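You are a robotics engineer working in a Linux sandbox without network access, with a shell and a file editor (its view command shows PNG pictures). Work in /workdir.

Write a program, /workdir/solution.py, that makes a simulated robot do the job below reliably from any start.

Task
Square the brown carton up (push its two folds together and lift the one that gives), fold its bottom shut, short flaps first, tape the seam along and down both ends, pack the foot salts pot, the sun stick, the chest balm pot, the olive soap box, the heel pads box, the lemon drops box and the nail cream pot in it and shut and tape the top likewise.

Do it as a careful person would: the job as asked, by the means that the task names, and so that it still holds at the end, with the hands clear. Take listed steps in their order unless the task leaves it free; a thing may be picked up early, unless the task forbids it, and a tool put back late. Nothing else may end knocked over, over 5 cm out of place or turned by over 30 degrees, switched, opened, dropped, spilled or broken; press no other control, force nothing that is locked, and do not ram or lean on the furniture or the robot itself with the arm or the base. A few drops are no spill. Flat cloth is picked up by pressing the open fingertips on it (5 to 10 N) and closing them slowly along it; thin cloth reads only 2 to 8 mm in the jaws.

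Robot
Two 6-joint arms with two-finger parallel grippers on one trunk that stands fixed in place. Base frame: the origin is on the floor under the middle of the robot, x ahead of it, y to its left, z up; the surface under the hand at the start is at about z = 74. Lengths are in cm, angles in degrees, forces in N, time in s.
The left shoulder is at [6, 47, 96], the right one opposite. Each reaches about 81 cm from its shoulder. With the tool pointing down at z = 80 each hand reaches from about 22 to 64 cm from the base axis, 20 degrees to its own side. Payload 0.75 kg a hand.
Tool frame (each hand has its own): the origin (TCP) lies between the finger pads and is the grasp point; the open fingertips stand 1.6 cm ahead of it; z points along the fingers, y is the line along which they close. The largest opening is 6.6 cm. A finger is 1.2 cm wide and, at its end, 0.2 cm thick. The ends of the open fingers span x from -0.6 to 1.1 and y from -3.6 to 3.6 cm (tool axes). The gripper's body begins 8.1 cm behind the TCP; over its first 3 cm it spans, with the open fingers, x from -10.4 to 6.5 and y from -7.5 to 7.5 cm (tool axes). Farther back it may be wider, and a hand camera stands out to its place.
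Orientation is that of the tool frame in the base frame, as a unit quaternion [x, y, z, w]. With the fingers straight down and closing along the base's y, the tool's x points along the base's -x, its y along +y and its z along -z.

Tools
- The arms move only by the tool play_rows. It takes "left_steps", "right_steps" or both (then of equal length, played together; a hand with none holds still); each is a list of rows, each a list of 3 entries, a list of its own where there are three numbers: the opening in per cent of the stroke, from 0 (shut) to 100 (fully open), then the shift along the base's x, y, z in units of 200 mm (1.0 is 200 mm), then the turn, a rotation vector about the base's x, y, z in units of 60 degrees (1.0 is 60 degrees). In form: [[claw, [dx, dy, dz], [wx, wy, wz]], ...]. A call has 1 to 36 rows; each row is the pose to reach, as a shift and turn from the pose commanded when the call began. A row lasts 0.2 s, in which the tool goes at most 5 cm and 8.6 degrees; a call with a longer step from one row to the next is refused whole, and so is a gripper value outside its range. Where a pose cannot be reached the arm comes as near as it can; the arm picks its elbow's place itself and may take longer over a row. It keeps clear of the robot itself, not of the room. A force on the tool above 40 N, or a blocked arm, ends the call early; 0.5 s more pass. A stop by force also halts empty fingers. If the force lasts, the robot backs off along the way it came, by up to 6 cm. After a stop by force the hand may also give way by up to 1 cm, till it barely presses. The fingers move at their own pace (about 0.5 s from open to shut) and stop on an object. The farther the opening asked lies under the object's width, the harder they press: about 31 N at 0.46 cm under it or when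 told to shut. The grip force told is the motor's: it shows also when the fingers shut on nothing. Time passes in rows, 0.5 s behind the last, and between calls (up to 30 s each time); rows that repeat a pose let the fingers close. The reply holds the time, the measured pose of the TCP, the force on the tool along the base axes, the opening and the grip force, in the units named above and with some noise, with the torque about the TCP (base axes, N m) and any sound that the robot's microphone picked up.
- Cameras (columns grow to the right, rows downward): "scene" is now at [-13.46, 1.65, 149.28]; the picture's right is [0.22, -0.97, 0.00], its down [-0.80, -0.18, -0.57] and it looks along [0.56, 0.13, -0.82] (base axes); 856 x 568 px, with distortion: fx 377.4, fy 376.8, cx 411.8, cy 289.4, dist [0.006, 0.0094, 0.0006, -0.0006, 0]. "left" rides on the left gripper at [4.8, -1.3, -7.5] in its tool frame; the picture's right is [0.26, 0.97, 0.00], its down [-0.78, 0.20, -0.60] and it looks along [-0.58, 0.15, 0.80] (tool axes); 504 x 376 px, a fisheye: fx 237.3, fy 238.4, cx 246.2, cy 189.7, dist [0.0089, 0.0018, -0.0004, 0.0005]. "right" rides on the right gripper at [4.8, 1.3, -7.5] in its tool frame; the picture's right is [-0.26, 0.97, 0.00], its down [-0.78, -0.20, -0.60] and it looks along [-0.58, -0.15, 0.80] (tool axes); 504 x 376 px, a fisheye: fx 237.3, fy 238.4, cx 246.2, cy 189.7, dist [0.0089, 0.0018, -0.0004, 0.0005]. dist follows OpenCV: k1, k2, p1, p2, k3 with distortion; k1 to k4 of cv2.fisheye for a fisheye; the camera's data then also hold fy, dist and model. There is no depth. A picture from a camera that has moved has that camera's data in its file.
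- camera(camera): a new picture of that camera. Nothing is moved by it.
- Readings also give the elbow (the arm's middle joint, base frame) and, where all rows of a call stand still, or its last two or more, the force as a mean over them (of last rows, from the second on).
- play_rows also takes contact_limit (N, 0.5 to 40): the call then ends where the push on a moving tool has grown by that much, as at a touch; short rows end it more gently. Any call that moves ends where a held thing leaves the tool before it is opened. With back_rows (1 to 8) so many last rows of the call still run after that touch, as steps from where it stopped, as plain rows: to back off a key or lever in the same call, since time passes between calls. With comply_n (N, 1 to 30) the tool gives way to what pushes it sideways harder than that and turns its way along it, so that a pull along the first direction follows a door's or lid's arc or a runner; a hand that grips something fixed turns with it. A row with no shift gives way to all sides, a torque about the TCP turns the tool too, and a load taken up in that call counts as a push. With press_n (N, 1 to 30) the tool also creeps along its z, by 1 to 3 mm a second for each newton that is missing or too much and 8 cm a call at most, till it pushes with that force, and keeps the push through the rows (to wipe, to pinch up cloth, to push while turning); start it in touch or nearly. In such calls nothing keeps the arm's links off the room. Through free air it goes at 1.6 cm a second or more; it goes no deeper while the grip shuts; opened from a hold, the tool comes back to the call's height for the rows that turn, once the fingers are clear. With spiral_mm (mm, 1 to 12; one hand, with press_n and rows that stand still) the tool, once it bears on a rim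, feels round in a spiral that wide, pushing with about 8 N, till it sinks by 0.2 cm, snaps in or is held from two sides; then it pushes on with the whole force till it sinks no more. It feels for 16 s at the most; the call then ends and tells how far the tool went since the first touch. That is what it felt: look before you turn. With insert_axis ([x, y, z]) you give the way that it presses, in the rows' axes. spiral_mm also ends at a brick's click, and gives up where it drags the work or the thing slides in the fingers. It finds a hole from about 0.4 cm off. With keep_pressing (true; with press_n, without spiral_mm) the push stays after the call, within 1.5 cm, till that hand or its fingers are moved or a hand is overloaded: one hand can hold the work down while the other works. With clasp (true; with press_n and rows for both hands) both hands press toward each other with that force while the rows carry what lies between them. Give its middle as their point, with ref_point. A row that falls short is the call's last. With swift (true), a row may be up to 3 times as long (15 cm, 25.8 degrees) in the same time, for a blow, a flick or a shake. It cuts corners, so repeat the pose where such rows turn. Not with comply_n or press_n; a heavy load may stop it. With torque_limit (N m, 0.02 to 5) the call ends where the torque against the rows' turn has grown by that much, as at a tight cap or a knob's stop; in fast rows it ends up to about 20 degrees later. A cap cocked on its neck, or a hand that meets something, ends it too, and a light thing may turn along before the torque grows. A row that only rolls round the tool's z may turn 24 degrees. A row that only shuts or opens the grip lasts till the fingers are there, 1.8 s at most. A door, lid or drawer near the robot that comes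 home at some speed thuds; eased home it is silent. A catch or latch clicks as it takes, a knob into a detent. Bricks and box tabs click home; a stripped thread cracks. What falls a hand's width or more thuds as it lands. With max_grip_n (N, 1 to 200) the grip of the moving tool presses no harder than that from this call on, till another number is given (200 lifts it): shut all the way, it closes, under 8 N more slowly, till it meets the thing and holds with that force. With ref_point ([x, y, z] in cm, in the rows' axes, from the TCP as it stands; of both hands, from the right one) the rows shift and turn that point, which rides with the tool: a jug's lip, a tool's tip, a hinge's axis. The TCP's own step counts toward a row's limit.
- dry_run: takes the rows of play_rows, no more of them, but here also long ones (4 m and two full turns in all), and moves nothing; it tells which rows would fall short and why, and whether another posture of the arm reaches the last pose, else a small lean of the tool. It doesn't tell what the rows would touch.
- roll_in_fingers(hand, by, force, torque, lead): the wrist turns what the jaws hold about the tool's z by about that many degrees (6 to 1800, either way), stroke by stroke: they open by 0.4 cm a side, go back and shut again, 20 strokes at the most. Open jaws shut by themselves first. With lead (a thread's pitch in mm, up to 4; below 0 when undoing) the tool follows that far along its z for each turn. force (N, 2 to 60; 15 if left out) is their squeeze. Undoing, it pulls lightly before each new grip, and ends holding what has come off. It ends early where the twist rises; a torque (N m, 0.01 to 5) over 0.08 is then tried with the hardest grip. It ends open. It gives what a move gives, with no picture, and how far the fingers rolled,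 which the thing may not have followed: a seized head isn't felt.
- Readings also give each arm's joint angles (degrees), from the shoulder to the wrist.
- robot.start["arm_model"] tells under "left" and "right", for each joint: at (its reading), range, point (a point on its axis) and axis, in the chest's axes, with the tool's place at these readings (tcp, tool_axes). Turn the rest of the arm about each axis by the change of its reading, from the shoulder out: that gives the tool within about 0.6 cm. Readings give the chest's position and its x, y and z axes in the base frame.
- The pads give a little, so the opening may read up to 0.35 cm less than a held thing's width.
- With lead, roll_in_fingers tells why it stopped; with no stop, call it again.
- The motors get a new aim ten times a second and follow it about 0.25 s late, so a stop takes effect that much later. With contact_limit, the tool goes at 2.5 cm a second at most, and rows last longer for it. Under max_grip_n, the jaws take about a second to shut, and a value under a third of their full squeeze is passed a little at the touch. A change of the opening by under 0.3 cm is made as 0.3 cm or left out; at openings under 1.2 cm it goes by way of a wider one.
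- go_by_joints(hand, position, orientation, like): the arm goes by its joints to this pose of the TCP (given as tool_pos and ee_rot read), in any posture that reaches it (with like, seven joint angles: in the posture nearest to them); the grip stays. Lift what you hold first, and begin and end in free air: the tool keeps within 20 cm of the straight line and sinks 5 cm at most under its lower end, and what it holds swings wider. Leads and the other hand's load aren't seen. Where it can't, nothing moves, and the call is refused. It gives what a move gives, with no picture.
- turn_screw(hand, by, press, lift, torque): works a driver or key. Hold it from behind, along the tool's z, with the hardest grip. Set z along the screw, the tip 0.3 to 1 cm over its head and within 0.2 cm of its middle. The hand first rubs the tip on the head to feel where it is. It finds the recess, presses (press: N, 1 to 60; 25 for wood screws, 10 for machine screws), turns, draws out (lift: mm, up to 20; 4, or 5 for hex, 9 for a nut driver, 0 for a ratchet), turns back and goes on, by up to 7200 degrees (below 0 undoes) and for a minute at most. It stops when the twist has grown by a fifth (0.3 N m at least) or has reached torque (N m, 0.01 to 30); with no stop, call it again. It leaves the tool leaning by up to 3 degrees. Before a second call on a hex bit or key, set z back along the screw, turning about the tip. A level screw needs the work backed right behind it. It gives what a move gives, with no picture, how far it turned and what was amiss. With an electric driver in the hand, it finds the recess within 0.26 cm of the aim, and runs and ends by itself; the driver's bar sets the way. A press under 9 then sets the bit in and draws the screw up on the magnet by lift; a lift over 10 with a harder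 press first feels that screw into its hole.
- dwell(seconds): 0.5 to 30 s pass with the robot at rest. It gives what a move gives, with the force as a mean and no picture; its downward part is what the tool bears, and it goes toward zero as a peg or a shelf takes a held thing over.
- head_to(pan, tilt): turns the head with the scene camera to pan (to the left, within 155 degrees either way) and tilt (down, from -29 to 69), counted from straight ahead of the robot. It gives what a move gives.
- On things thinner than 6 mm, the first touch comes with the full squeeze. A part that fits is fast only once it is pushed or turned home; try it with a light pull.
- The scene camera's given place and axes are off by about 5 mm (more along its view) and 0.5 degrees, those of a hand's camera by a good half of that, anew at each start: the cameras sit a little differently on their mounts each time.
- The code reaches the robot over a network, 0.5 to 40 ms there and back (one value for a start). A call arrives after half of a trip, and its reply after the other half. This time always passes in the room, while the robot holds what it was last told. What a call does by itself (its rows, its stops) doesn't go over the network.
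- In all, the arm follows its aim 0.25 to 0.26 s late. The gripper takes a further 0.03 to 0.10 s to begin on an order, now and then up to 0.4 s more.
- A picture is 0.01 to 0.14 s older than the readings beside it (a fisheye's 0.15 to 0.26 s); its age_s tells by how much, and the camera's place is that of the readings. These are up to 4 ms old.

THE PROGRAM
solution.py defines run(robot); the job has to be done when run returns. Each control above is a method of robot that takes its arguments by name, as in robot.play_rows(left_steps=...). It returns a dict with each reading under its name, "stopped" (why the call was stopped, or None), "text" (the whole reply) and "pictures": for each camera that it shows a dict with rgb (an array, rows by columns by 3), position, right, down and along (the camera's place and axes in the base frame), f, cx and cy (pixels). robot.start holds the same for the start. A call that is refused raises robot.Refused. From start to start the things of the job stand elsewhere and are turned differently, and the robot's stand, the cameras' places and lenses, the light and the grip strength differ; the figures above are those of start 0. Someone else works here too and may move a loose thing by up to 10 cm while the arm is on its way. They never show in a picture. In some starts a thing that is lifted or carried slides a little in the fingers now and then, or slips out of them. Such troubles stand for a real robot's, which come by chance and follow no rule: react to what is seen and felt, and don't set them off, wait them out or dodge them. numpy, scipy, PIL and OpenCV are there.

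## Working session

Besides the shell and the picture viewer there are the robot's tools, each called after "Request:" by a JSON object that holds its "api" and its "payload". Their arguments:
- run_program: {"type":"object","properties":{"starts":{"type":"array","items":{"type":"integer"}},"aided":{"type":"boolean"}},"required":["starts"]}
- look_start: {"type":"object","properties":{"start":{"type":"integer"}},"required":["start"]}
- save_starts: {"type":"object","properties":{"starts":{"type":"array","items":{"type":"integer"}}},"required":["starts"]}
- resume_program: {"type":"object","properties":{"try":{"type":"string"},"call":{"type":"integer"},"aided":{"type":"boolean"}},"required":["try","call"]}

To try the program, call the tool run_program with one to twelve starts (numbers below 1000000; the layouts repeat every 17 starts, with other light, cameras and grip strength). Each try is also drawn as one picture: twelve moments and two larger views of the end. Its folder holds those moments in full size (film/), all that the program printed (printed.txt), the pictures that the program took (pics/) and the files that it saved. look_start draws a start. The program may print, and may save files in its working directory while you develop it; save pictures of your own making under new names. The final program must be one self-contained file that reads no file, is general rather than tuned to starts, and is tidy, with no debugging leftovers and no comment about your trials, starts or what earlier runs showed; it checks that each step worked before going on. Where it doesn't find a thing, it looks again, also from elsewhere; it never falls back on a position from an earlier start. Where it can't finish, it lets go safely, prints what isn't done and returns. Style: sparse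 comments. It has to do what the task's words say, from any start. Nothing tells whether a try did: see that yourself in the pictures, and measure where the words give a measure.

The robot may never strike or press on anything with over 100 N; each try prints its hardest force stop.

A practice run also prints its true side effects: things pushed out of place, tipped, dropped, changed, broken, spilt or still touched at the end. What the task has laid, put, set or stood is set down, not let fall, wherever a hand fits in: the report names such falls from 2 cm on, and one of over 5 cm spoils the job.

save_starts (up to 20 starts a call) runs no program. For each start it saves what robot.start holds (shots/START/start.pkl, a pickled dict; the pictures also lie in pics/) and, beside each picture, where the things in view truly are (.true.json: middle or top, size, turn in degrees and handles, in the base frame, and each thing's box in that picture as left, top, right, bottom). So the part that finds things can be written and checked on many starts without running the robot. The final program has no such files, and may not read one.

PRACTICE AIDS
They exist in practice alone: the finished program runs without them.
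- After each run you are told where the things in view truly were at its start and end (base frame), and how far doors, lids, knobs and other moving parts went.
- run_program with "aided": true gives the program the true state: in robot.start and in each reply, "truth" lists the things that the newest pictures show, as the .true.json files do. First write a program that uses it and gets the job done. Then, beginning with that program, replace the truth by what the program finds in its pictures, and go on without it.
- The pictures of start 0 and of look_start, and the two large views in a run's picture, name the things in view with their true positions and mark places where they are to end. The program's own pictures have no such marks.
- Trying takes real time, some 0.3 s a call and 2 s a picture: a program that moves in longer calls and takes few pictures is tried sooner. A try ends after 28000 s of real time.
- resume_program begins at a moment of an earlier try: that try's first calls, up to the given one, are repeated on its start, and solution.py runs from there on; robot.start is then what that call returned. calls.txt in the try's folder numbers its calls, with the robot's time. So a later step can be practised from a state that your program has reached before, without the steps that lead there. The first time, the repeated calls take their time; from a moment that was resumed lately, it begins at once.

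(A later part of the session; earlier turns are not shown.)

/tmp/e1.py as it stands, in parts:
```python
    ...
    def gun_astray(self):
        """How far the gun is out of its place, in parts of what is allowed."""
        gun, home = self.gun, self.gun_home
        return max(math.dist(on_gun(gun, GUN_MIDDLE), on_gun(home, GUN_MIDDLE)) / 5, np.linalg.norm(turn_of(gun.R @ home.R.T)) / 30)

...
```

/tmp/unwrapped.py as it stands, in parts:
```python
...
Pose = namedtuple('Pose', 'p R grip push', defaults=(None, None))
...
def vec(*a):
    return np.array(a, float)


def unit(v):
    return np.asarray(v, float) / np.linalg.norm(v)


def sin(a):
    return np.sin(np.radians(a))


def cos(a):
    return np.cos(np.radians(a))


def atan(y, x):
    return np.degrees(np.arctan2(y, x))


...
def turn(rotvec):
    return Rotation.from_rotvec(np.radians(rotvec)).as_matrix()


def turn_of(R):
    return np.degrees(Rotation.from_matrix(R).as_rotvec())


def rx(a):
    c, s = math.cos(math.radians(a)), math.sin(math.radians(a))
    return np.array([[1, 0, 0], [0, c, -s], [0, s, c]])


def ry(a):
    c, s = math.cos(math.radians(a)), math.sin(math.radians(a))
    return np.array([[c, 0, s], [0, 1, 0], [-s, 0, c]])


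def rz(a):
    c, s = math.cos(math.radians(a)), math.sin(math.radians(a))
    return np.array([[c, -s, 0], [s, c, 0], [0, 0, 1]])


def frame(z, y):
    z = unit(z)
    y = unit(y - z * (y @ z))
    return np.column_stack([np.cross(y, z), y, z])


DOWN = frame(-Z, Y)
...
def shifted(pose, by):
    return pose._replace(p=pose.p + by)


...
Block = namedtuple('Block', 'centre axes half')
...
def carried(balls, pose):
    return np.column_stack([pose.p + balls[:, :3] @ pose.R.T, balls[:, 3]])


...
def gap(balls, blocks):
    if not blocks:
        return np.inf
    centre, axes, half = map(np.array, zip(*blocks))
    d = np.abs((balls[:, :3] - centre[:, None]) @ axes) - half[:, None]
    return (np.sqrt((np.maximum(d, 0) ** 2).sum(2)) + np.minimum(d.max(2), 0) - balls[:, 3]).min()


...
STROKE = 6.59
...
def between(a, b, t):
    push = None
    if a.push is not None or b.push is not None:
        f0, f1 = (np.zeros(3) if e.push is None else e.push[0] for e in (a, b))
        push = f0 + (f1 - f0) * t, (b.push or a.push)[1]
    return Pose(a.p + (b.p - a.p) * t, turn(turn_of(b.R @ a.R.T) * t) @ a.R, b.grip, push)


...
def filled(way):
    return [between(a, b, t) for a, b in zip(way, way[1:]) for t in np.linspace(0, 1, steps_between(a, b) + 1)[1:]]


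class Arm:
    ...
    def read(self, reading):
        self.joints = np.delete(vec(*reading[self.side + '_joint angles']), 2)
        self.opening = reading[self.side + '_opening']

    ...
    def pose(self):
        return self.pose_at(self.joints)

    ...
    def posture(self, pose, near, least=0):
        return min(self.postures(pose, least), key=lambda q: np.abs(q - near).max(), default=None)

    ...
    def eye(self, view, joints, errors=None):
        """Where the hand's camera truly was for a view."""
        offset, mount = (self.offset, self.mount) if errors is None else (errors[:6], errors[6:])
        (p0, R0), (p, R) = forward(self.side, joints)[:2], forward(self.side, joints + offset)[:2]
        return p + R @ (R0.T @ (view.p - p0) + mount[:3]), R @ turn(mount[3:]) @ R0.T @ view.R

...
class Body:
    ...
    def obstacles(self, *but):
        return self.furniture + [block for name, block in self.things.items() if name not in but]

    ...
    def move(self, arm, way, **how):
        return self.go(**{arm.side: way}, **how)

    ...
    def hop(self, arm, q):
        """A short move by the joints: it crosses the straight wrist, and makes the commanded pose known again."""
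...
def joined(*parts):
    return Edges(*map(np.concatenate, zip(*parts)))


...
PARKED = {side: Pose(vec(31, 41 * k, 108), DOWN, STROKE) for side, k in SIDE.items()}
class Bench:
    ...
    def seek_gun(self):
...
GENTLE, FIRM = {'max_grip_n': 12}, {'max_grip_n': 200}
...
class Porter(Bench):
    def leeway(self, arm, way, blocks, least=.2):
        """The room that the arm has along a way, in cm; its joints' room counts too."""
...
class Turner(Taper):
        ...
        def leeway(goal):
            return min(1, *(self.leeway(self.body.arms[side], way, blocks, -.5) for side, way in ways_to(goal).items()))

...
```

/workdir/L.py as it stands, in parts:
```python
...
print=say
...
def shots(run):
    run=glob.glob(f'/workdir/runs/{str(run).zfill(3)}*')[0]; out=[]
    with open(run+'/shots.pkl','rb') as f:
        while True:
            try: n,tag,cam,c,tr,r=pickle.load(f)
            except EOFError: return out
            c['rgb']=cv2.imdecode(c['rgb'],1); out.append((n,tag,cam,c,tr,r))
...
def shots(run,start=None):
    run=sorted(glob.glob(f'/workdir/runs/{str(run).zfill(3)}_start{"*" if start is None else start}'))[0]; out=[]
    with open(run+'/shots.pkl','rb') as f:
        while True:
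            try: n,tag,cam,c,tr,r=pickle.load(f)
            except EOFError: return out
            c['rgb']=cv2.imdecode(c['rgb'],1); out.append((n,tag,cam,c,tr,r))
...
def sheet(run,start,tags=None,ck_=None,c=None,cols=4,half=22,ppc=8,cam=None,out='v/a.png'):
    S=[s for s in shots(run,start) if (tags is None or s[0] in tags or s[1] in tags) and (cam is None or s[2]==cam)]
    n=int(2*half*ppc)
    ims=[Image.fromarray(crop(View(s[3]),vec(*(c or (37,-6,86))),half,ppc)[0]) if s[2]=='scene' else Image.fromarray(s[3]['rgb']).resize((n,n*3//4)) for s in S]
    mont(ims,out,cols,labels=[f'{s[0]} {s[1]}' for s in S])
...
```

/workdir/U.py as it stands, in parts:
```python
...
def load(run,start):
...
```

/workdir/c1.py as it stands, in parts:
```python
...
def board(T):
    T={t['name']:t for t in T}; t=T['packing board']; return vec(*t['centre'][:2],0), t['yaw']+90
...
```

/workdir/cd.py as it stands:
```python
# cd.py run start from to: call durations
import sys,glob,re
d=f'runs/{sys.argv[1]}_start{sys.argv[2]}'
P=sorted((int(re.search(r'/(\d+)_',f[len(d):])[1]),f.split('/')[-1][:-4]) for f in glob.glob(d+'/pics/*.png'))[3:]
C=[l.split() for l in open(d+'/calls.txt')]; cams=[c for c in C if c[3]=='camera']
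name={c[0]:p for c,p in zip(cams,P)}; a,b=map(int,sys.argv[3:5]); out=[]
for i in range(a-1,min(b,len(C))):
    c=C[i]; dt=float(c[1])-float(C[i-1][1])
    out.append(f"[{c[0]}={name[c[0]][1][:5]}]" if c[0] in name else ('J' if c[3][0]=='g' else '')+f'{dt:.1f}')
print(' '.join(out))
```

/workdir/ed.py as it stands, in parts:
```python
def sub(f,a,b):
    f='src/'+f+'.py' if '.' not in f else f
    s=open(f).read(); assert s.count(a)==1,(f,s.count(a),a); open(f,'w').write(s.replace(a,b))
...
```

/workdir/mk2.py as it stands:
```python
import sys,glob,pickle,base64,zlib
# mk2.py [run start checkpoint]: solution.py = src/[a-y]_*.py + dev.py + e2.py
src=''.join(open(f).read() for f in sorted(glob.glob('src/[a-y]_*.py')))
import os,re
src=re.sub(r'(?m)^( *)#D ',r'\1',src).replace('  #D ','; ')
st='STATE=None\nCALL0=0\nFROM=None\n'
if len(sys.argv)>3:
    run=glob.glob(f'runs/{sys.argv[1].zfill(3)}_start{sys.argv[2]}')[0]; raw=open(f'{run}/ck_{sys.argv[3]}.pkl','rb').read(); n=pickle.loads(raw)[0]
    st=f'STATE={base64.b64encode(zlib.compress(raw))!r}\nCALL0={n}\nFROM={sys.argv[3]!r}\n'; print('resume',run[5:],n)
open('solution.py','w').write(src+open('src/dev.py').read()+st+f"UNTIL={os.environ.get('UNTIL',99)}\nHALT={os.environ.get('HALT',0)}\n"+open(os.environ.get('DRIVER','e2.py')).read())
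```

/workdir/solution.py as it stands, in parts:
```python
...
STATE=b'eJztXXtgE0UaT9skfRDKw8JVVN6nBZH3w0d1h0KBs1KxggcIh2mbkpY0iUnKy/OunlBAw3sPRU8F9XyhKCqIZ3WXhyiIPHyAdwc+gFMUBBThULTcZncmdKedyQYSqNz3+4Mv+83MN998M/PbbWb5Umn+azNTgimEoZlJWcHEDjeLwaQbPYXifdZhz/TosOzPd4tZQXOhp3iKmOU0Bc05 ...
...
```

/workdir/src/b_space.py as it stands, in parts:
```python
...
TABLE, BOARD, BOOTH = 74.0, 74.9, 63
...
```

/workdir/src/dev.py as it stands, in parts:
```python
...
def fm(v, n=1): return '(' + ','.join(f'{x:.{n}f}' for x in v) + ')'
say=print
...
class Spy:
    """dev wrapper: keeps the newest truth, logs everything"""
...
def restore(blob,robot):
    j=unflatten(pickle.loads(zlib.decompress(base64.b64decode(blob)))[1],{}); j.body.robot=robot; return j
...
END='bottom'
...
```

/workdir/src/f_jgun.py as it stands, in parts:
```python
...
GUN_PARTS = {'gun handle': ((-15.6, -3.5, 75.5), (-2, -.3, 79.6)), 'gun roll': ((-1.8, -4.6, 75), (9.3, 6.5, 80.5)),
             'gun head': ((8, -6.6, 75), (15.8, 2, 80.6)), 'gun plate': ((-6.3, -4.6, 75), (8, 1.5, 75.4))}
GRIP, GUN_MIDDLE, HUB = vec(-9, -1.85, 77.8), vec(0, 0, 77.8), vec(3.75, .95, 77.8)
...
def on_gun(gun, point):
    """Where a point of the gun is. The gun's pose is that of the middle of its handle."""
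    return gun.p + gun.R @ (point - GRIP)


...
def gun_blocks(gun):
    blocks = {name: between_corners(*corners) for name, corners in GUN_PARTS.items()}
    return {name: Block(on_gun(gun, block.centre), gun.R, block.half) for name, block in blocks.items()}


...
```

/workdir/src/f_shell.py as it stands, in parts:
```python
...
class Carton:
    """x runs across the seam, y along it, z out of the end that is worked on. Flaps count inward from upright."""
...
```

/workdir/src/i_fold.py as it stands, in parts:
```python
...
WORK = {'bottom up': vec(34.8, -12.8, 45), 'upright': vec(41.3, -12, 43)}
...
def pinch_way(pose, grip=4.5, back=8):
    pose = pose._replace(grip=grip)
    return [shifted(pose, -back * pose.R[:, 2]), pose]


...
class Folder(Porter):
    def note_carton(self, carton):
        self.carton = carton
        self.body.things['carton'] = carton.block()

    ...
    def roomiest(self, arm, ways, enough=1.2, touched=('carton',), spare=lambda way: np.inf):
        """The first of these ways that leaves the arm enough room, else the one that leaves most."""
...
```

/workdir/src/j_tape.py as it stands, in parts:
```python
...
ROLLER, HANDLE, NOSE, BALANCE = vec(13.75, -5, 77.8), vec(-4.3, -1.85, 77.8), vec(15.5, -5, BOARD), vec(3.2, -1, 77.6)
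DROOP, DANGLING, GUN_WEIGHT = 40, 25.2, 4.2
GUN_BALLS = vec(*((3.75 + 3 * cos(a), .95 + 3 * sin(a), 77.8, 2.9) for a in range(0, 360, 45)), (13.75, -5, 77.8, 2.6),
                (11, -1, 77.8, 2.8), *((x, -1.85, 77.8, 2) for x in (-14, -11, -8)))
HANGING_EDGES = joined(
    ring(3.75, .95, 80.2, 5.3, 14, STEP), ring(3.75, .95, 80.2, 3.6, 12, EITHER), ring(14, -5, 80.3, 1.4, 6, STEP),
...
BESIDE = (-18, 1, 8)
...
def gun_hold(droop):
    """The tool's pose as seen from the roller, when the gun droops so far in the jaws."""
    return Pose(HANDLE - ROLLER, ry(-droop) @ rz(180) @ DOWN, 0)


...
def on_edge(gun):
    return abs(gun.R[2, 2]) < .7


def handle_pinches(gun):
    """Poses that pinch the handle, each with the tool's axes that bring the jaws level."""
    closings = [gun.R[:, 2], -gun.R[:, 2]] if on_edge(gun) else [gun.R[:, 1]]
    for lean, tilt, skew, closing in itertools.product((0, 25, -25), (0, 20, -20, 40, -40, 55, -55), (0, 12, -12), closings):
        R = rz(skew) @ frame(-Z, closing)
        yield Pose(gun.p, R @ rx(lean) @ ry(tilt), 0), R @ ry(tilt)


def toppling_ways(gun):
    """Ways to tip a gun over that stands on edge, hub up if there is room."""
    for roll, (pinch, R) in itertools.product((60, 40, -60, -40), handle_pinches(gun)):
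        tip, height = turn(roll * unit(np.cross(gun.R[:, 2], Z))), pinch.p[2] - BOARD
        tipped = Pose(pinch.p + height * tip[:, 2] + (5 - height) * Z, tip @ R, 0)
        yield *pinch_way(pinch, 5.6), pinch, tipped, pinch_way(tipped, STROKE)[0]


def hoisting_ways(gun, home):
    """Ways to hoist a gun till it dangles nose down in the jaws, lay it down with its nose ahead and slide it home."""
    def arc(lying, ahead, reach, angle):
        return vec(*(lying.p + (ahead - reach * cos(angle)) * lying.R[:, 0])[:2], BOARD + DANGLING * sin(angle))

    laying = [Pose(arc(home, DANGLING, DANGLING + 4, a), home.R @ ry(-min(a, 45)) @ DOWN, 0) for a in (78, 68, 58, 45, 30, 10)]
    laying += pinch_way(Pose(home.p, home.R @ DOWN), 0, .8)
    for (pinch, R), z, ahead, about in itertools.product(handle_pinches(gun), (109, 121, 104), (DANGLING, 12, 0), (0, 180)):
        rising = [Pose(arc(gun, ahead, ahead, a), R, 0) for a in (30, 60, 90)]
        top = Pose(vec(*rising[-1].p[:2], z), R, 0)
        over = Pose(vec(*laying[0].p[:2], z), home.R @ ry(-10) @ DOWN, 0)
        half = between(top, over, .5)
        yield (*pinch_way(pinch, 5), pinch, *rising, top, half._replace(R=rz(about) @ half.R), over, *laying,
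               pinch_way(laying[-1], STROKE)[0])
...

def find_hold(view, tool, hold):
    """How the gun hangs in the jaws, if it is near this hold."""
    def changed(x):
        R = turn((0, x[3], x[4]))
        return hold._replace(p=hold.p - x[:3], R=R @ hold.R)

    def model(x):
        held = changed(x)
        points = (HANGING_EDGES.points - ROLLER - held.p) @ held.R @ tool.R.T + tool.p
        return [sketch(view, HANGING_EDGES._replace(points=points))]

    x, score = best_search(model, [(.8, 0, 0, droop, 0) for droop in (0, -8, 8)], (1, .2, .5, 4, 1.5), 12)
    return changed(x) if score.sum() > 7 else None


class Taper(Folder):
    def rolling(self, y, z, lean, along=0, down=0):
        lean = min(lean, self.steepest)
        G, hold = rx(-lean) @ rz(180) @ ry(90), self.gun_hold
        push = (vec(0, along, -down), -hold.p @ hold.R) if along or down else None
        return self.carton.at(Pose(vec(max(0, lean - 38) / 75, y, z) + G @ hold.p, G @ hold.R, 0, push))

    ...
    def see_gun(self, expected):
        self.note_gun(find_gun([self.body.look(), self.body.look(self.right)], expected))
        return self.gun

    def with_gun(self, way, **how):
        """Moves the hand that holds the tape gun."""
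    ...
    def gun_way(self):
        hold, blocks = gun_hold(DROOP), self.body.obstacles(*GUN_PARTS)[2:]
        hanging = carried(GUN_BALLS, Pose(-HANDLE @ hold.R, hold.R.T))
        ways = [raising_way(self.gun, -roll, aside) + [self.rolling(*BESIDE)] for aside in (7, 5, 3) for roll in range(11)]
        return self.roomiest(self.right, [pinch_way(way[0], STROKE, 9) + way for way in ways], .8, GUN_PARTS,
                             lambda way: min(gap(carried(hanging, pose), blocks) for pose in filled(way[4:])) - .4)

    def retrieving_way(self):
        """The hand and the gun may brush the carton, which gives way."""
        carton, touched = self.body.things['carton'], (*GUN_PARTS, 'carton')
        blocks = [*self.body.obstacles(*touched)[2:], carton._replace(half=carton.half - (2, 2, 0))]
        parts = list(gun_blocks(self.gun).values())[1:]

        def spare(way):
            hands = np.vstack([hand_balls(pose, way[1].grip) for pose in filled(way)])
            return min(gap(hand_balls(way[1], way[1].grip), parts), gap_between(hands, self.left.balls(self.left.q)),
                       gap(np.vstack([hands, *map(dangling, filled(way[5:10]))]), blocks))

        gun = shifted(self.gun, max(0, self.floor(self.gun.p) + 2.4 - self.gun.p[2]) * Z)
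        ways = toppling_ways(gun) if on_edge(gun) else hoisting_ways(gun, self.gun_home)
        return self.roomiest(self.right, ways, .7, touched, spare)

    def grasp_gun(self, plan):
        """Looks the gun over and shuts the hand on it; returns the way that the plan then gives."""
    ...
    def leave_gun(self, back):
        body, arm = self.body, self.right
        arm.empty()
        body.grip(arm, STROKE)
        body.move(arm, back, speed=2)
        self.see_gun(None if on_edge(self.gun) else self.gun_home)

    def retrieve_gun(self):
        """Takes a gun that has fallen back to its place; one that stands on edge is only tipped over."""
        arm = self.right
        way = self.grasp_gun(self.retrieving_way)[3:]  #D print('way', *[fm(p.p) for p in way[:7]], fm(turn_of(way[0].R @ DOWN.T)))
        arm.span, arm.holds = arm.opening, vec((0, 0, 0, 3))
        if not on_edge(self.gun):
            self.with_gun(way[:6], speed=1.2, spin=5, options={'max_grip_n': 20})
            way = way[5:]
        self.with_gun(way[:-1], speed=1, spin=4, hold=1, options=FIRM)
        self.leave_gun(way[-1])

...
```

View /workdir/v/a.png

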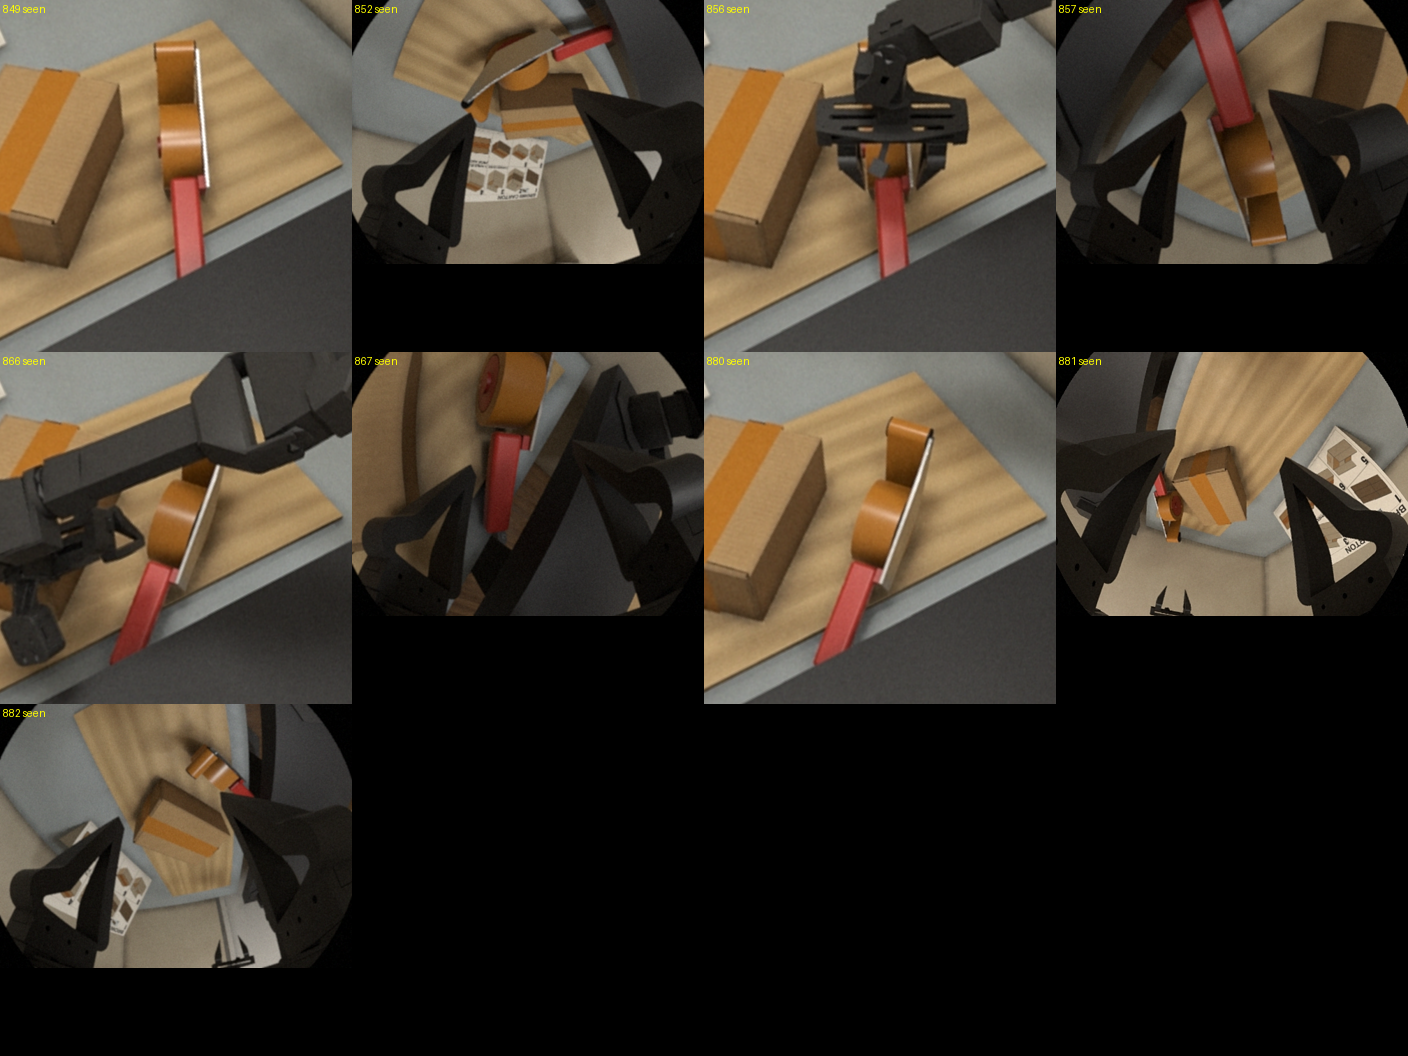

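```bash
cd /workdir && grep -n "BOOTH" src/b_space.py | head -3; python cd.py 141 50 795 830; echo; cat > c85.py <<'EOF'
from U import *
import io,contextlib
def raising2(gun, roll, swing, beta, back=0):
    nose, way = on_gun(gun, NOSE), []
    for t in np.linspace(0, 1, 6):
        G = gun.R @ rz(-swing * t) @ turn(DROOP * t / .6 * rz(-beta)[:, 1])
        way.append(Pose(vec(*nose[:2], BOARD) -back*t*X + G @ (HANDLE - NOSE), G @ rx(roll * (1 - t)) @ gun_hold(min(DROOP * t / .6, DROOP)).R, 0))
    return way + [shifted(way[-1], 6*Z)]
for st in (53,58,52,56):
    j,V=load(141,st); say(st,fm(j.board),fm(j.gun.p),fm(j.body.things['sheet'].centre))
    for stance in WORK:
        j.note_carton(Carton(stance,*WORK[stance],0,(90,)*4)); blocks=j.body.obstacles(*GUN_PARTS)
        w=j.gun_way(); say(' old',fm(turn_of(w[1].R@(rz(180)@DOWN).T)),round(j.leeway(j.right,w,blocks,0),1))
        for beta in (18,9,0):
            out=[]
            for swing in (0,10,20,30,40,50):
                best=max((round(j.leeway(j.right,pinch_way(way[0],STROKE,9)+way+[j.rolling(*BESIDE)],blocks,0),1),-r) for r in (0,3,6,10) for way in [raising2(j.gun,-r,swing,beta)])
                out.append(f'{swing}:{best[0]}/{-best[1]}')
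            say('  ',stance,beta,*out)
EOF
python c85.py
```

```text
5:TABLE, BOARD, BOOTH = 74.0, 74.9, 63
24:        ((-50, middle + BOOTH - .5, 0), (120, 150, 200)), ((-50, -150, 0), (120, middle - BOOTH + .5, 200)))]
2.1 0.7 [797=839_s] [798=840_r] 3.6 0.7 0.7 0.7 [803=845_s] [804=846_r] 3.2 1.1 3.1 1.1 1.7 3.5 0.9 1.1 1.1 4.0 J0.8 0.7 0.7 1.1 3.8 J0.7 0.7 2.8 0.7 3.2 0.7 [826=868_s] [827=869_l] [828=870_r] [829=871_s] 2.0

53 (37.1,-6.4,0.7) (29.9,-47.1,77.8) (67.5,-10.5,87.4)
 old (-7.0,0.0,-0.1) 0.9
   bottom up 18 0:-1/0 10:-1/0 20:-1/0 30:0.7/10 40:0.7/6 50:0.7/6
   bottom up 9 0:-1/0 10:-1/0 20:0.7/10 30:0.7/6 40:0.7/6 50:0.7/6
   bottom up 0 0:-1/0 10:-1/0 20:0.7/6 30:0.7/6 40:0.7/6 50:0.7/6
 old (-7.0,0.0,-0.1) 0.9
   upright 18 0:-1/0 10:-1/0 20:-1/0 30:0.7/10 40:0.7/6 50:0.7/6
   upright 9 0:-1/0 10:-1/0 20:0.7/10 30:0.7/6 40:0.7/6 50:0.7/6
   upright 0 0:-1/0 10:-1/0 20:0.7/6 30:0.7/6 40:0.7/6 50:0.7/6
58 (40.7,-7.2,1.7) (34.5,-48.1,77.8) (72.5,1.1,87.4)
 old (-10.0,-0.1,1.1) 0.7
   bottom up 18 0:-1/0 10:-1/0 20:-1/0 30:-1/0 40:0.7/10 50:0.7/10
   bottom up 9 0:-1/0 10:-1/0 20:-1/0 30:0.7/10 40:0.7/10 50:0.7/10
   bottom up 0 0:-1/0 10:-1/0 20:-1/0 30:-1/0 40:-1/0 50:-1/0
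 old (-10.0,-0.1,1.1) 0.7
   upright 18 0:-1/0 10:-1/0 20:-1/0 30:-1/0 40:0.7/10 50:0.7/10
   upright 9 0:-1/0 10:-1/0 20:-1/0 30:0.7/10 40:0.7/10 50:0.7/10
   upright 0 0:-1/0 10:-1/0 20:-1/0 30:-1/0 40:-1/0 50:-1/0
52 (37.8,-2.1,-0.9) (29.5,-42.6,77.8) (71.6,-3.0,87.4)
 old (-3.0,0.0,-1.9) 0.9
   bottom up 18 0:-1/0 10:-1/0 20:-1/0 30:0.9/3 40:0.9/3 50:0.9/3
   bottom up 9 0:-1/0 10:-1/0 20:0.9/3 30:0.9/3 40:0.9/3 50:0.9/3
   bottom up 0 0:-1/0 10:0.6/3 20:0.9/3 30:0.9/3 40:0.9/3 50:0.9/3
 old (-3.0,0.0,-1.9) 0.9
   upright 18 0:-1/0 10:-1/0 20:-1/0 30:0.9/3 40:0.9/3 50:0.9/3
   upright 9 0:-1/0 10:-1/0 20:0.9/3 30:0.9/3 40:0.9/3 50:0.9/3
   upright 0 0:-1/0 10:0.6/3 20:0.9/3 30:0.9/3 40:0.9/3 50:0.9/3
56 (41.6,2.9,0.9) (34.7,-37.8,77.8) (76.1,-0.4,87.4)
 old (0.0,0.0,0.1) 1.3
   bottom up 18 0:-1/0 10:1.3/0 20:1.3/0 30:1.3/0 40:1.3/0 50:1.3/0
   bottom up 9 0:-1/0 10:-1/0 20:0.9/0 30:1.3/0 40:1.3/0 50:1.3/0
   bottom up 0 0:-1/0 10:-1/0 20:-1/0 30:-1/0 40:-1/0 50:-1/0
 old (0.0,0.0,0.1) 1.3
   upright 18 0:-1/0 10:1.3/0 20:1.3/0 30:1.3/0 40:1.3/0 50:1.3/0
   upright 9 0:-1/0 10:-1/0 20:0.9/0 30:1.3/0 40:1.3/0 50:1.3/0
   upright 0 0:-1/0 10:-1/0 20:-1/0 30:-1/0 40:-1/0 50:-1/0
```

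```bash
cd /workdir && cat ed.py && python - <<'EOF'
from ed import *
s=open('src/j_tape.py').read()
a,b=s.index('def handle_pinches'),s.index('def find_hold')
s=s[:a]+'''def handle_pinches(gun):
    """Poses that pinch the handle, each with the tool's axes that bring the jaws level."""
    for lean, tilt, skew in itertools.product((0, 25, -25), (0, 20, -20, 40, -40, 55, -55), (0, 12, -12)):
        R = rz(skew) @ frame(-Z, -gun.R[:, 2] if on_edge(gun) else gun.R[:, 1])
        yield Pose(gun.p, R @ rx(lean) @ ry(tilt), 0), R @ ry(tilt)


def hoisting_ways(gun, home):
    """Ways to hoist a gun till it dangles nose down in the jaws, lay it down with its nose ahead and slide it home.

    One that was taken on edge comes down on edge, and is tipped over before the jaws open."""
    def arc(lying, ahead, reach, angle):
        return vec(*(lying.p + (ahead - reach * cos(angle)) * lying.R[:, 0])[:2], max(BOARD + DANGLING * sin(angle), lying.p[2] + 1))

    if on_edge(gun):
        low, end = shifted(home, vec(0, -3, 4)), Pose(home.p + (0, 1.7, 3.8), home.R @ rx(-45) @ DOWN)
    else:
        low, end = home, Pose(home.p, home.R @ DOWN)
    laying = [Pose(arc(low, DANGLING, DANGLING + 4, a), home.R @ ry(-min(a, 45)) @ DOWN, 0) for a in (78, 68, 58, 45, 30, 10)]
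    for (pinch, R), z, ahead, about in itertools.product(handle_pinches(gun), (109, 121, 104), (DANGLING, 12, 0), (0, 180)):
        rising = [Pose(arc(gun, ahead, ahead, a), R, 0) for a in (30, 60, 90)]
        top = Pose(vec(*rising[-1].p[:2], z), R, 0)
        over = Pose(vec(*laying[0].p[:2], z), home.R @ ry(-10) @ DOWN, 0)
        half = between(top, over, .5)
        yield (*pinch_way(pinch, 5.4), pinch, *rising, top, half._replace(R=rz(about) @ half.R), over, *laying,
               *pinch_way(end, 0, .8), pinch_way(end, STROKE)[0])


'''+s[b:]
open('src/j_tape.py','w').write(s)
sub('j_tape',"HANGING_EDGES = joined(","DANGLING_BALLS = vec((0, 0, -4, 2), (0, 0, -13, 5), (0, 0, -22, 3))\nHANGING_EDGES = joined(")
sub('j_tape',"*map(dangling, filled(way[5:10]))]), blocks))","*(DANGLING_BALLS + (*pose.p, 0) for pose in filled(way[5:10]))]), blocks))")
sub('j_tape','''        ways = toppling_ways(gun) if on_edge(gun) else hoisting_ways(gun, self.gun_home)
        return self.roomiest(self.right, ways, .7, touched, spare)''','''        return self.roomiest(self.right, hoisting_ways(gun, self.gun_home), .7, touched, spare)''')
sub('j_tape',"self.see_gun(None if on_edge(self.gun) else self.gun_home)","self.see_gun(self.gun_home)")
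sub('j_tape','''back to its place; one that stands on edge is only tipped over."""''','''back to its place."""''')
sub('j_tape','''        if not on_edge(self.gun):
            self.with_gun(way[:6], speed=1.2, spin=5, options={'max_grip_n': 20})
            way = way[5:]
        self.with_gun(way[:-1], speed=1''','''        self.with_gun(way[:6], speed=1.2, spin=5, options={'max_grip_n': 20})
        self.with_gun(way[5:-1], speed=1''')
EOF
cat > c86.py <<'EOF'
from U import *
rng=np.random.default_rng(1)
for st,stance in ((56,'bottom up'),(56,'upright'),(58,'bottom up'),(53,'upright')):
  j,V=load(141,st); j.note_carton(Carton(stance,*WORK[stance],0,(52,88,52,88))); j.left.q=j.left.posture(PARKED["left"],j.left.q)
  if stance=='bottom up':
    for i,x in enumerate((13,5,-3)): j.body.things[i]=Block(vec(j.board[0]+x,j.board[1]-51.5,77.5),np.eye(3),vec(2,2,3.8))
  for z,*rest in ((77.8,0,0),(77.2,-4,180),(78.5,-21,-90),(81.5,-7,90),(90,50,-90)):
    ok=0;n=0;fails=[];tt=[]
    while n<6:
      R=Rotation.from_euler('ZYX',(rng.normal(-25,30),*rest),True).as_matrix(); c=vec(rng.uniform(28,55),rng.uniform(-45,-22),77.8)
      g=Pose(vec(*(c-9*R[:,0])[:2],z),R)
      if gap(carried(GUN_BALLS,Pose(g.p-R@GRIP,R)),j.body.obstacles(*GUN_PARTS)[2:])<0: continue
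      j.gun=g; j.body.things.update(gun_blocks(g)); n+=1; t=time.time()
      try: w=j.retrieving_way(); ok+=1
      except Failed: fails.append(fm(g.p,0)+f'{atan(R[1,0],R[0,0]):.0f}')
      tt.append(time.time()-t)
    say(st,stance,rest,ok,n,fm(tt,0),fails)
EOF
python c86.py
```

```text
def sub(f,a,b):
    f='src/'+f+'.py' if '.' not in f else f
    s=open(f).read(); assert s.count(a)==1,(f,s.count(a),a); open(f,'w').write(s.replace(a,b))
def cut(f,a,b,new):
    """replaces from a up to (not including) b; b=None: to the end"""
    f='src/'+f+'.py' if '.' not in f else f
    s=open(f).read(); assert s.count(a)==1,(f,s.count(a),a); i=s.index(a); k=len(s) if b is None else s.index(b,i+1); open(f,'w').write(s[:i]+new+s[k:])
Still running in the background as job /tmp/bash_jobs.1000/f961f1b0d0f8 (pid 6298).
```

```bash
sleep 60; cat /tmp/bash_jobs.1000/f961f1b0d0f8/stdout | tail -22; cat /tmp/bash_jobs.1000/f961f1b0d0f8/rc
```

```text
    f='src/'+f+'.py' if '.' not in f else f
    s=open(f).read(); assert s.count(a)==1,(f,s.count(a),a); i=s.index(a); k=len(s) if b is None else s.index(b,i+1); open(f,'w').write(s[:i]+new+s[k:])
56 bottom up [0, 0] 6 6 (0,12,0,0,0,12) []
56 bottom up [-4, 180] 2 6 (11,12,12,12,12,13) ['(29,-21,77)-46', '(31,-25,77)-50', '(26,-21,77)-57', '(46,-27,77)-5']
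56 bottom up [-21, -90] 0 6 (12,12,12,12,12,12) ['(32,-43,78)4', '(37,-43,78)36', '(35,-32,78)31', '(27,-27,78)-41', '(27,-35,78)-22', '(26,-27,78)-71']
56 bottom up [-7, 90] 0 6 (12,12,12,12,12,13) ['(33,-34,82)-99', '(24,-24,82)-47', '(42,-44,82)1', '(35,-28,82)-21', '(25,-28,82)-67', '(36,-40,82)-6']
56 bottom up [50, -90] 0 6 (12,12,12,12,12,11) ['(36,-35,90)23', '(32,-31,90)2', '(40,-41,90)-8', '(34,-31,90)5', '(50,-33,90)39', '(49,-40,90)-9']
56 upright [0, 0] 6 6 (0,0,0,0,0,0) []
56 upright [-4, 180] 5 6 (11,10,11,11,3,3) ['(39,-26,77)-43']
56 upright [-21, -90] 6 6 (1,1,12,1,12,1) []
56 upright [-7, 90] 6 6 (1,1,1,1,8,1) []
56 upright [50, -90] 6 6 (0,0,0,0,0,0) []
58 bottom up [0, 0] 6 6 (0,0,2,0,0,0) []
58 bottom up [-4, 180] 6 6 (11,12,12,12,3,11) []
58 bottom up [-21, -90] 6 6 (4,12,12,1,12,2) []
58 bottom up [-7, 90] 5 6 (1,1,1,12,1,1) ['(32,-26,82)-47']
58 bottom up [50, -90] 6 6 (0,0,14,0,0,0) []
53 upright [0, 0] 6 6 (0,0,0,1,0,0) []
53 upright [-4, 180] 6 6 (2,2,2,2,2,10) []
53 upright [-21, -90] 6 6 (4,1,1,12,11,4) []
53 upright [-7, 90] 6 6 (1,1,1,1,1,1) []
53 upright [50, -90] 6 6 (0,0,1,0,0,0) []
0
```

```bash
cd /workdir && DRIVER=e5.py python mk2.py 141 55 u
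```

```text
resume 141_start55 792
```

Request:
{"api": "resume_program", "payload": {"try": "141_start55", "call": 792, "aided": true}}

```text
start 55: the program ran to its end; ended at 1675 s after 218 calls; force stops 2, the hardest at 57 N; side effects: none; picture: runs/146_start55/film.png
truly, at the start (base frame, cm): foot salts pot middle [58.7, -1.2, 78.6], turned -24.0 degrees; brown carton inside top [38.0, 6.0, 82.7], turned -90.0 degrees; sun stick middle [62.8, -23.2, 77.9], turned 92.0 degrees; chest balm pot middle [60.6, 33.2, 76.8], turned -178.0 degrees; olive soap box middle [33.7, 31.1, 78.6], turned 66.0 degrees; heel pads box middle [56.9, -26.5, 78.4], turned 78.0 degrees; lemon drops box middle [42.3, -29.1, 77.9], turned 69.0 degrees; nail cream pot middle [37.9, 22.3, 77.4], turned -175.0 degrees; brown carton back bottom flap middle [33.6, -9.0, 76.0], turned to 0.0 degrees (shut 90.0, open 0.0); brown carton back wall middle [42.5, -9.0, 76.0], turned to 178.0 degrees (shut 90.0, open 0.0); brown carton left bottom flap middle [34.0, 9.5, 75.7], turned to 0.0 degrees (shut 90.0, open 0.0); brown carton left wall middle [42.5, 9.5, 75.7], turned to 2.0 degrees (shut 90.0, open 0.0); packing board middle [42.5, -1.5, 74.4], turned -90.0 degrees; brown carton back top flap middle [51.4, -9.0, 76.0], turned to 0.0 degrees (shut 90.0, open 0.0); brown carton front bottom flap middle [33.6, 6.0, 75.1], turned to 0.0 degrees (shut 90.0, open 0.0); brown carton left top flap middle [51.0, 9.5, 75.7], turned to 0.0 degrees (shut 90.0, open 0.0)
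truly, at the end (base frame, cm): brown carton middle [48.0, -6.0, 80.1], turned -46.0 degrees; brown carton back top flap middle [40.1, -14.4, 85.2], turned to 90.1 degrees (shut 90.0, open 0.0); brown carton right top flap middle [47.7, -16.9, 84.8], turned to 89.8 degrees (shut 90.0, open 0.0); brown carton back wall middle [37.3, -17.1, 80.1], turned to 92.0 degrees (shut 90.0, open 0.0); brown carton front top flap middle [45.3, -8.7, 85.2], turned to 90.1 degrees (shut 90.0, open 0.0); brown carton left top flap middle [37.6, -6.2, 84.8], turned to 89.8 degrees (shut 90.0, open 0.0); red tape gun middle [62.5, -57.7, 76.7], turned 170.0 degrees
truly, parts that move: brown carton back bottom flap turns from 90 (shut) to 0 (open) degrees: 0 at the start, 0 to 90 on the way, 90 at the end; brown carton back wall turns from 90 (shut) to 0 (open) degrees: 178 at the start, 91.9 to 178 on the way, 92 at the end; brown carton left bottom flap turns from 90 (shut) to 0 (open) degrees: 0 at the start, 0 to 0 on the way, 0 at the end; brown carton left wall turns from 90 (shut) to 0 (open) degrees: 2 at the start, 2 to 88.1 on the way, 88 at the end; brown carton back top flap turns from 90 (shut) to 0 (open) degrees: 0 at the start, 0 to 90.3 on the way, 90.1 at the end; brown carton front bottom flap turns from 90 (shut) to 0 (open) degrees: 0 at the start, 0 to 0 on the way, 0 at the end; brown carton left top flap turns from 90 (shut) to 0 (open) degrees: 0 at the start, 0 to 90 on the way, 89.8 at the end; brown carton front top flap turns from 90 (shut) to 0 (open) degrees: 90.3 at the start, 90.1 to 90.3 on the way, 90.1 at the end
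None
drop 1.6 849 (24.1,-34.1,77.8) (-21,0,0) (42.1,-11.7,43.8)
  -> None 864 0.09
drop 1 913 (26.1,-17.6,77.7) (-35,-27,-82) (42.1,-11.7,44.6)
STOP 933 stopped in row 32 (right hand): the force on the tool passed its limit at 57 N (the readin
STOP 940 stopped in row 3 (right hand): the force on the tool changed by as much as was asked; the 
Once more: the tape gun was stopped.
Once more: the tape gun is not where it was.
Once more: the right arm has no room at the gun handle.
  -> the right arm has no room at the gun handle 1010 5.91
```

```bash
cd /workdir && cat runs/146_start55/log.txt | grep -v "^  " | cut -c1-200 | tail -22; python - <<'EOF'
from L import *
S=shots(146,55); print([(s[0],s[2][0]) for s in S if s[0]>900])
sheet(146,55,[s[0] for s in S if 908<s[0]<985][:16],c=(42,-36,80),half=30,ppc=6)
EOF
```

```text
849 gun (24.1,-34.1,77.8) (-21,0,0) astray 2.24 true [24.3, -34.0, 77.8] [33.7, -35.5, 77.8] -20.0 0
854 gun (23.9,-34.2,77.8) (-21,0,0) astray 2.26 true [24.3, -34.0, 77.8] [33.7, -35.5, 77.8] -20.0 0
way (25.4,-34.7,87.5) (29.5,-36.3,96.7) (35.1,-38.5,100.1) (35.1,-38.5,109.0) (44.2,-40.6,109.0) (53.3,-42.7,109.0) (53.3,-42.7,99.5) (3.7,19.8,-20.9)
864 gun (34.6,-42.2,77.8) (-3,0,0) astray 0.09 true [34.9, -42.0, 77.8] [44.2, -40.5, 77.8] -1.0 0
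871 seen (42.1,-11.7,43.9,0.0,90.0,90.0,90.0,90.0) 87 | a=88 bt=90 ft=90 lt=90 rt=90 C[48.0, -6.0, 80.1] y-46.0 t90
879 gun (34.4,-42.1,77.8) (-3,0,0) astray 0.06 true [34.9, -42.0, 77.8] [44.2, -40.5, 77.8] -1.0 0
905 seen (42.1,-11.7,44.6,0.0,90.0,90.0,90.0,90.0) 84 | a=88 bt=90 ft=90 lt=90 rt=90 C[48.0, -6.0, 80.1] y-46.0 t90
913 gun (26.1,-17.6,77.7) (-35,-27,-82) astray 4.15 true [26.1, -17.1, 77.4] [33.9, -22.1, 79.6] -33.0 90
919 gun (26.8,-18.2,78.2) (-34,-20,-96) astray 3.89 true [26.1, -17.1, 77.4] [33.9, -22.1, 79.6] -33.0 90
923 gun (26.1,-17.6,77.7) (-34,-25,-90) astray 4.10 true [26.1, -17.1, 77.4] [33.9, -22.1, 79.6] -33.0 90
928 gun (26.9,-18.2,77.5) (-34,-21,-98) astray 3.87 true [26.1, -17.1, 77.4] [33.9, -22.1, 79.6] -33.0 90
way (29.5,-19.9,87.5) (36.7,-24.7,96.7) (46.5,-31.3,100.1) (46.5,-31.3,109.0) (49.9,-38.5,109.0) (53.3,-45.7,109.0) (53.3,-45.7,99.5) (0.0,0.0,131.4)
STOP 933 stopped in row 32 (right hand): the force on the tool passed its limit at 57 N (the readings are from after the stop); the commanded pose is now the m
STOP 940 stopped in row 3 (right hand): the force on the tool changed by as much as was asked; the commanded pose now lies on the row's line, as far along as t
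953 seen (42.1,-11.7,44.3,0.0,90.0,90.0,90.0,90.0) 75 | a=88 bt=90 ft=90 lt=90 rt=90 C[48.0, -6.0, 80.1] y-46.0 t90
Once more: the tape gun was stopped.
959 gun (65.8,-48.9,80.4) (60,-13,123) astray 5.70 true [72.1, -47.9, 77.4] [62.9, -47.0, 79.6] 174.0 90
980 seen (42.2,-11.8,44.1,0.0,90.0,90.0,90.0,90.0) 89 | a=88 bb=90 bt=90 ft=90 lt=90 rt=90 C[48.0, -6.0, 80.1] y-46.0 t90
Once more: the tape gun is not where it was.
988 gun (70.2,-61.6,76.0) (169,-2,-167) astray 5.91 true [71.4, -61.1, 76.1] [62.5, -57.7, 76.7] 170.0 176
1002 seen (42.1,-11.8,43.9,0.0,90.0,90.0,90.0,90.0) 89 | a=88 bt=90 ft=90 lt=90 rt=90 C[48.0, -6.0, 80.1] y-46.0 t90
Once more: the right arm has no room at the gun handle.
[(903, 's'), (904, 'l'), (905, 'r'), (910, 's'), (913, 'r'), (918, 's'), (919, 'r'), (922, 's'), (923, 'r'), (927, 's'), (928, 'r'), (951, 's'), (952, 'l'), (953, 'r'), (958, 's'), (959, 'r'), (964, 's'), (965, 'r'), (978, 's'), (979, 'l'), (980, 'r'), (985, 's'), (988, 'r'), (1000, 's'), (1001, 'l'), (1002, 'r')]
```

View /workdir/v/a.png

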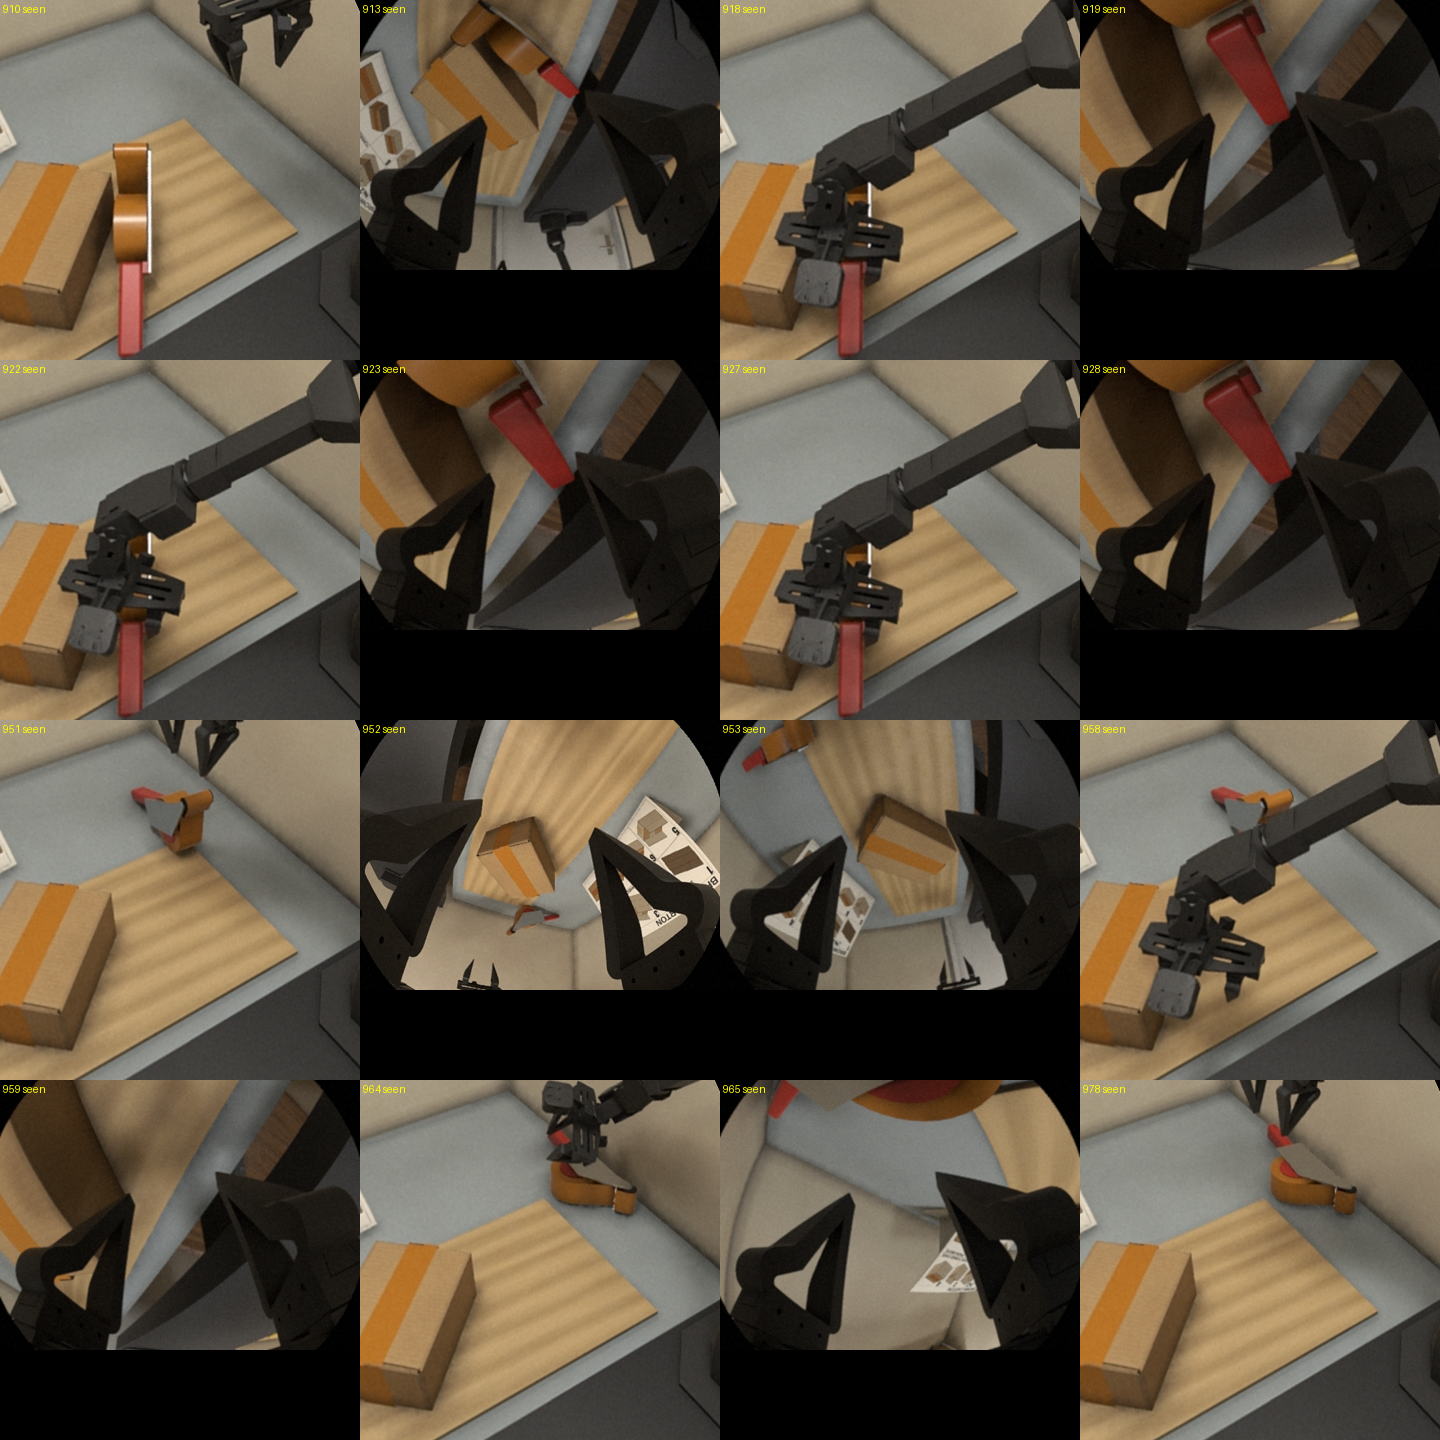

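```bash
cd /workdir && cat > e4.py <<'EOF'
def run(robot):
    global END,JOB
    robot=Spy(robot); j=restore(STATE,robot); JOB=j
    b=j.body; arm=j.right
    b.hop(arm,arm.joints); j.seek_gun(); way=j.grasp_gun(j.retrieving_way)
    for i,P in enumerate(way[3:-1]):
        for Q in ([between(arm.aim,P,.4),P] if i==0 else [P]):
            ok=b.move(arm,Q,speed=1.2,spin=5,options={'max_grip_n':20} if i<6 else FIRM); r=robot.last; robot.tag=str(i); robot.camera(camera='scene'); t=robot.T.get('red tape gun')
            if t:
                h,c=vec(*t['handles'][0]),vec(*t['centre']); d=unit(c-h)
                say(i,ok,fm(arm.pose.p),'err',fm(arm.pose.p-Q.p),f"o{arm.opening:.2f} g{r['right_grip_force']}",'h',fm((h-arm.pose.p)),'dir',fm(d,2),*b.sounds); b.sounds=[]
            if not ok: return
    j.leave_gun(way[-1]); say(j.gun_astray())
EOF
DRIVER=e4.py python mk2.py 146 55 d1
```

```text
resume 146_start55 913
```

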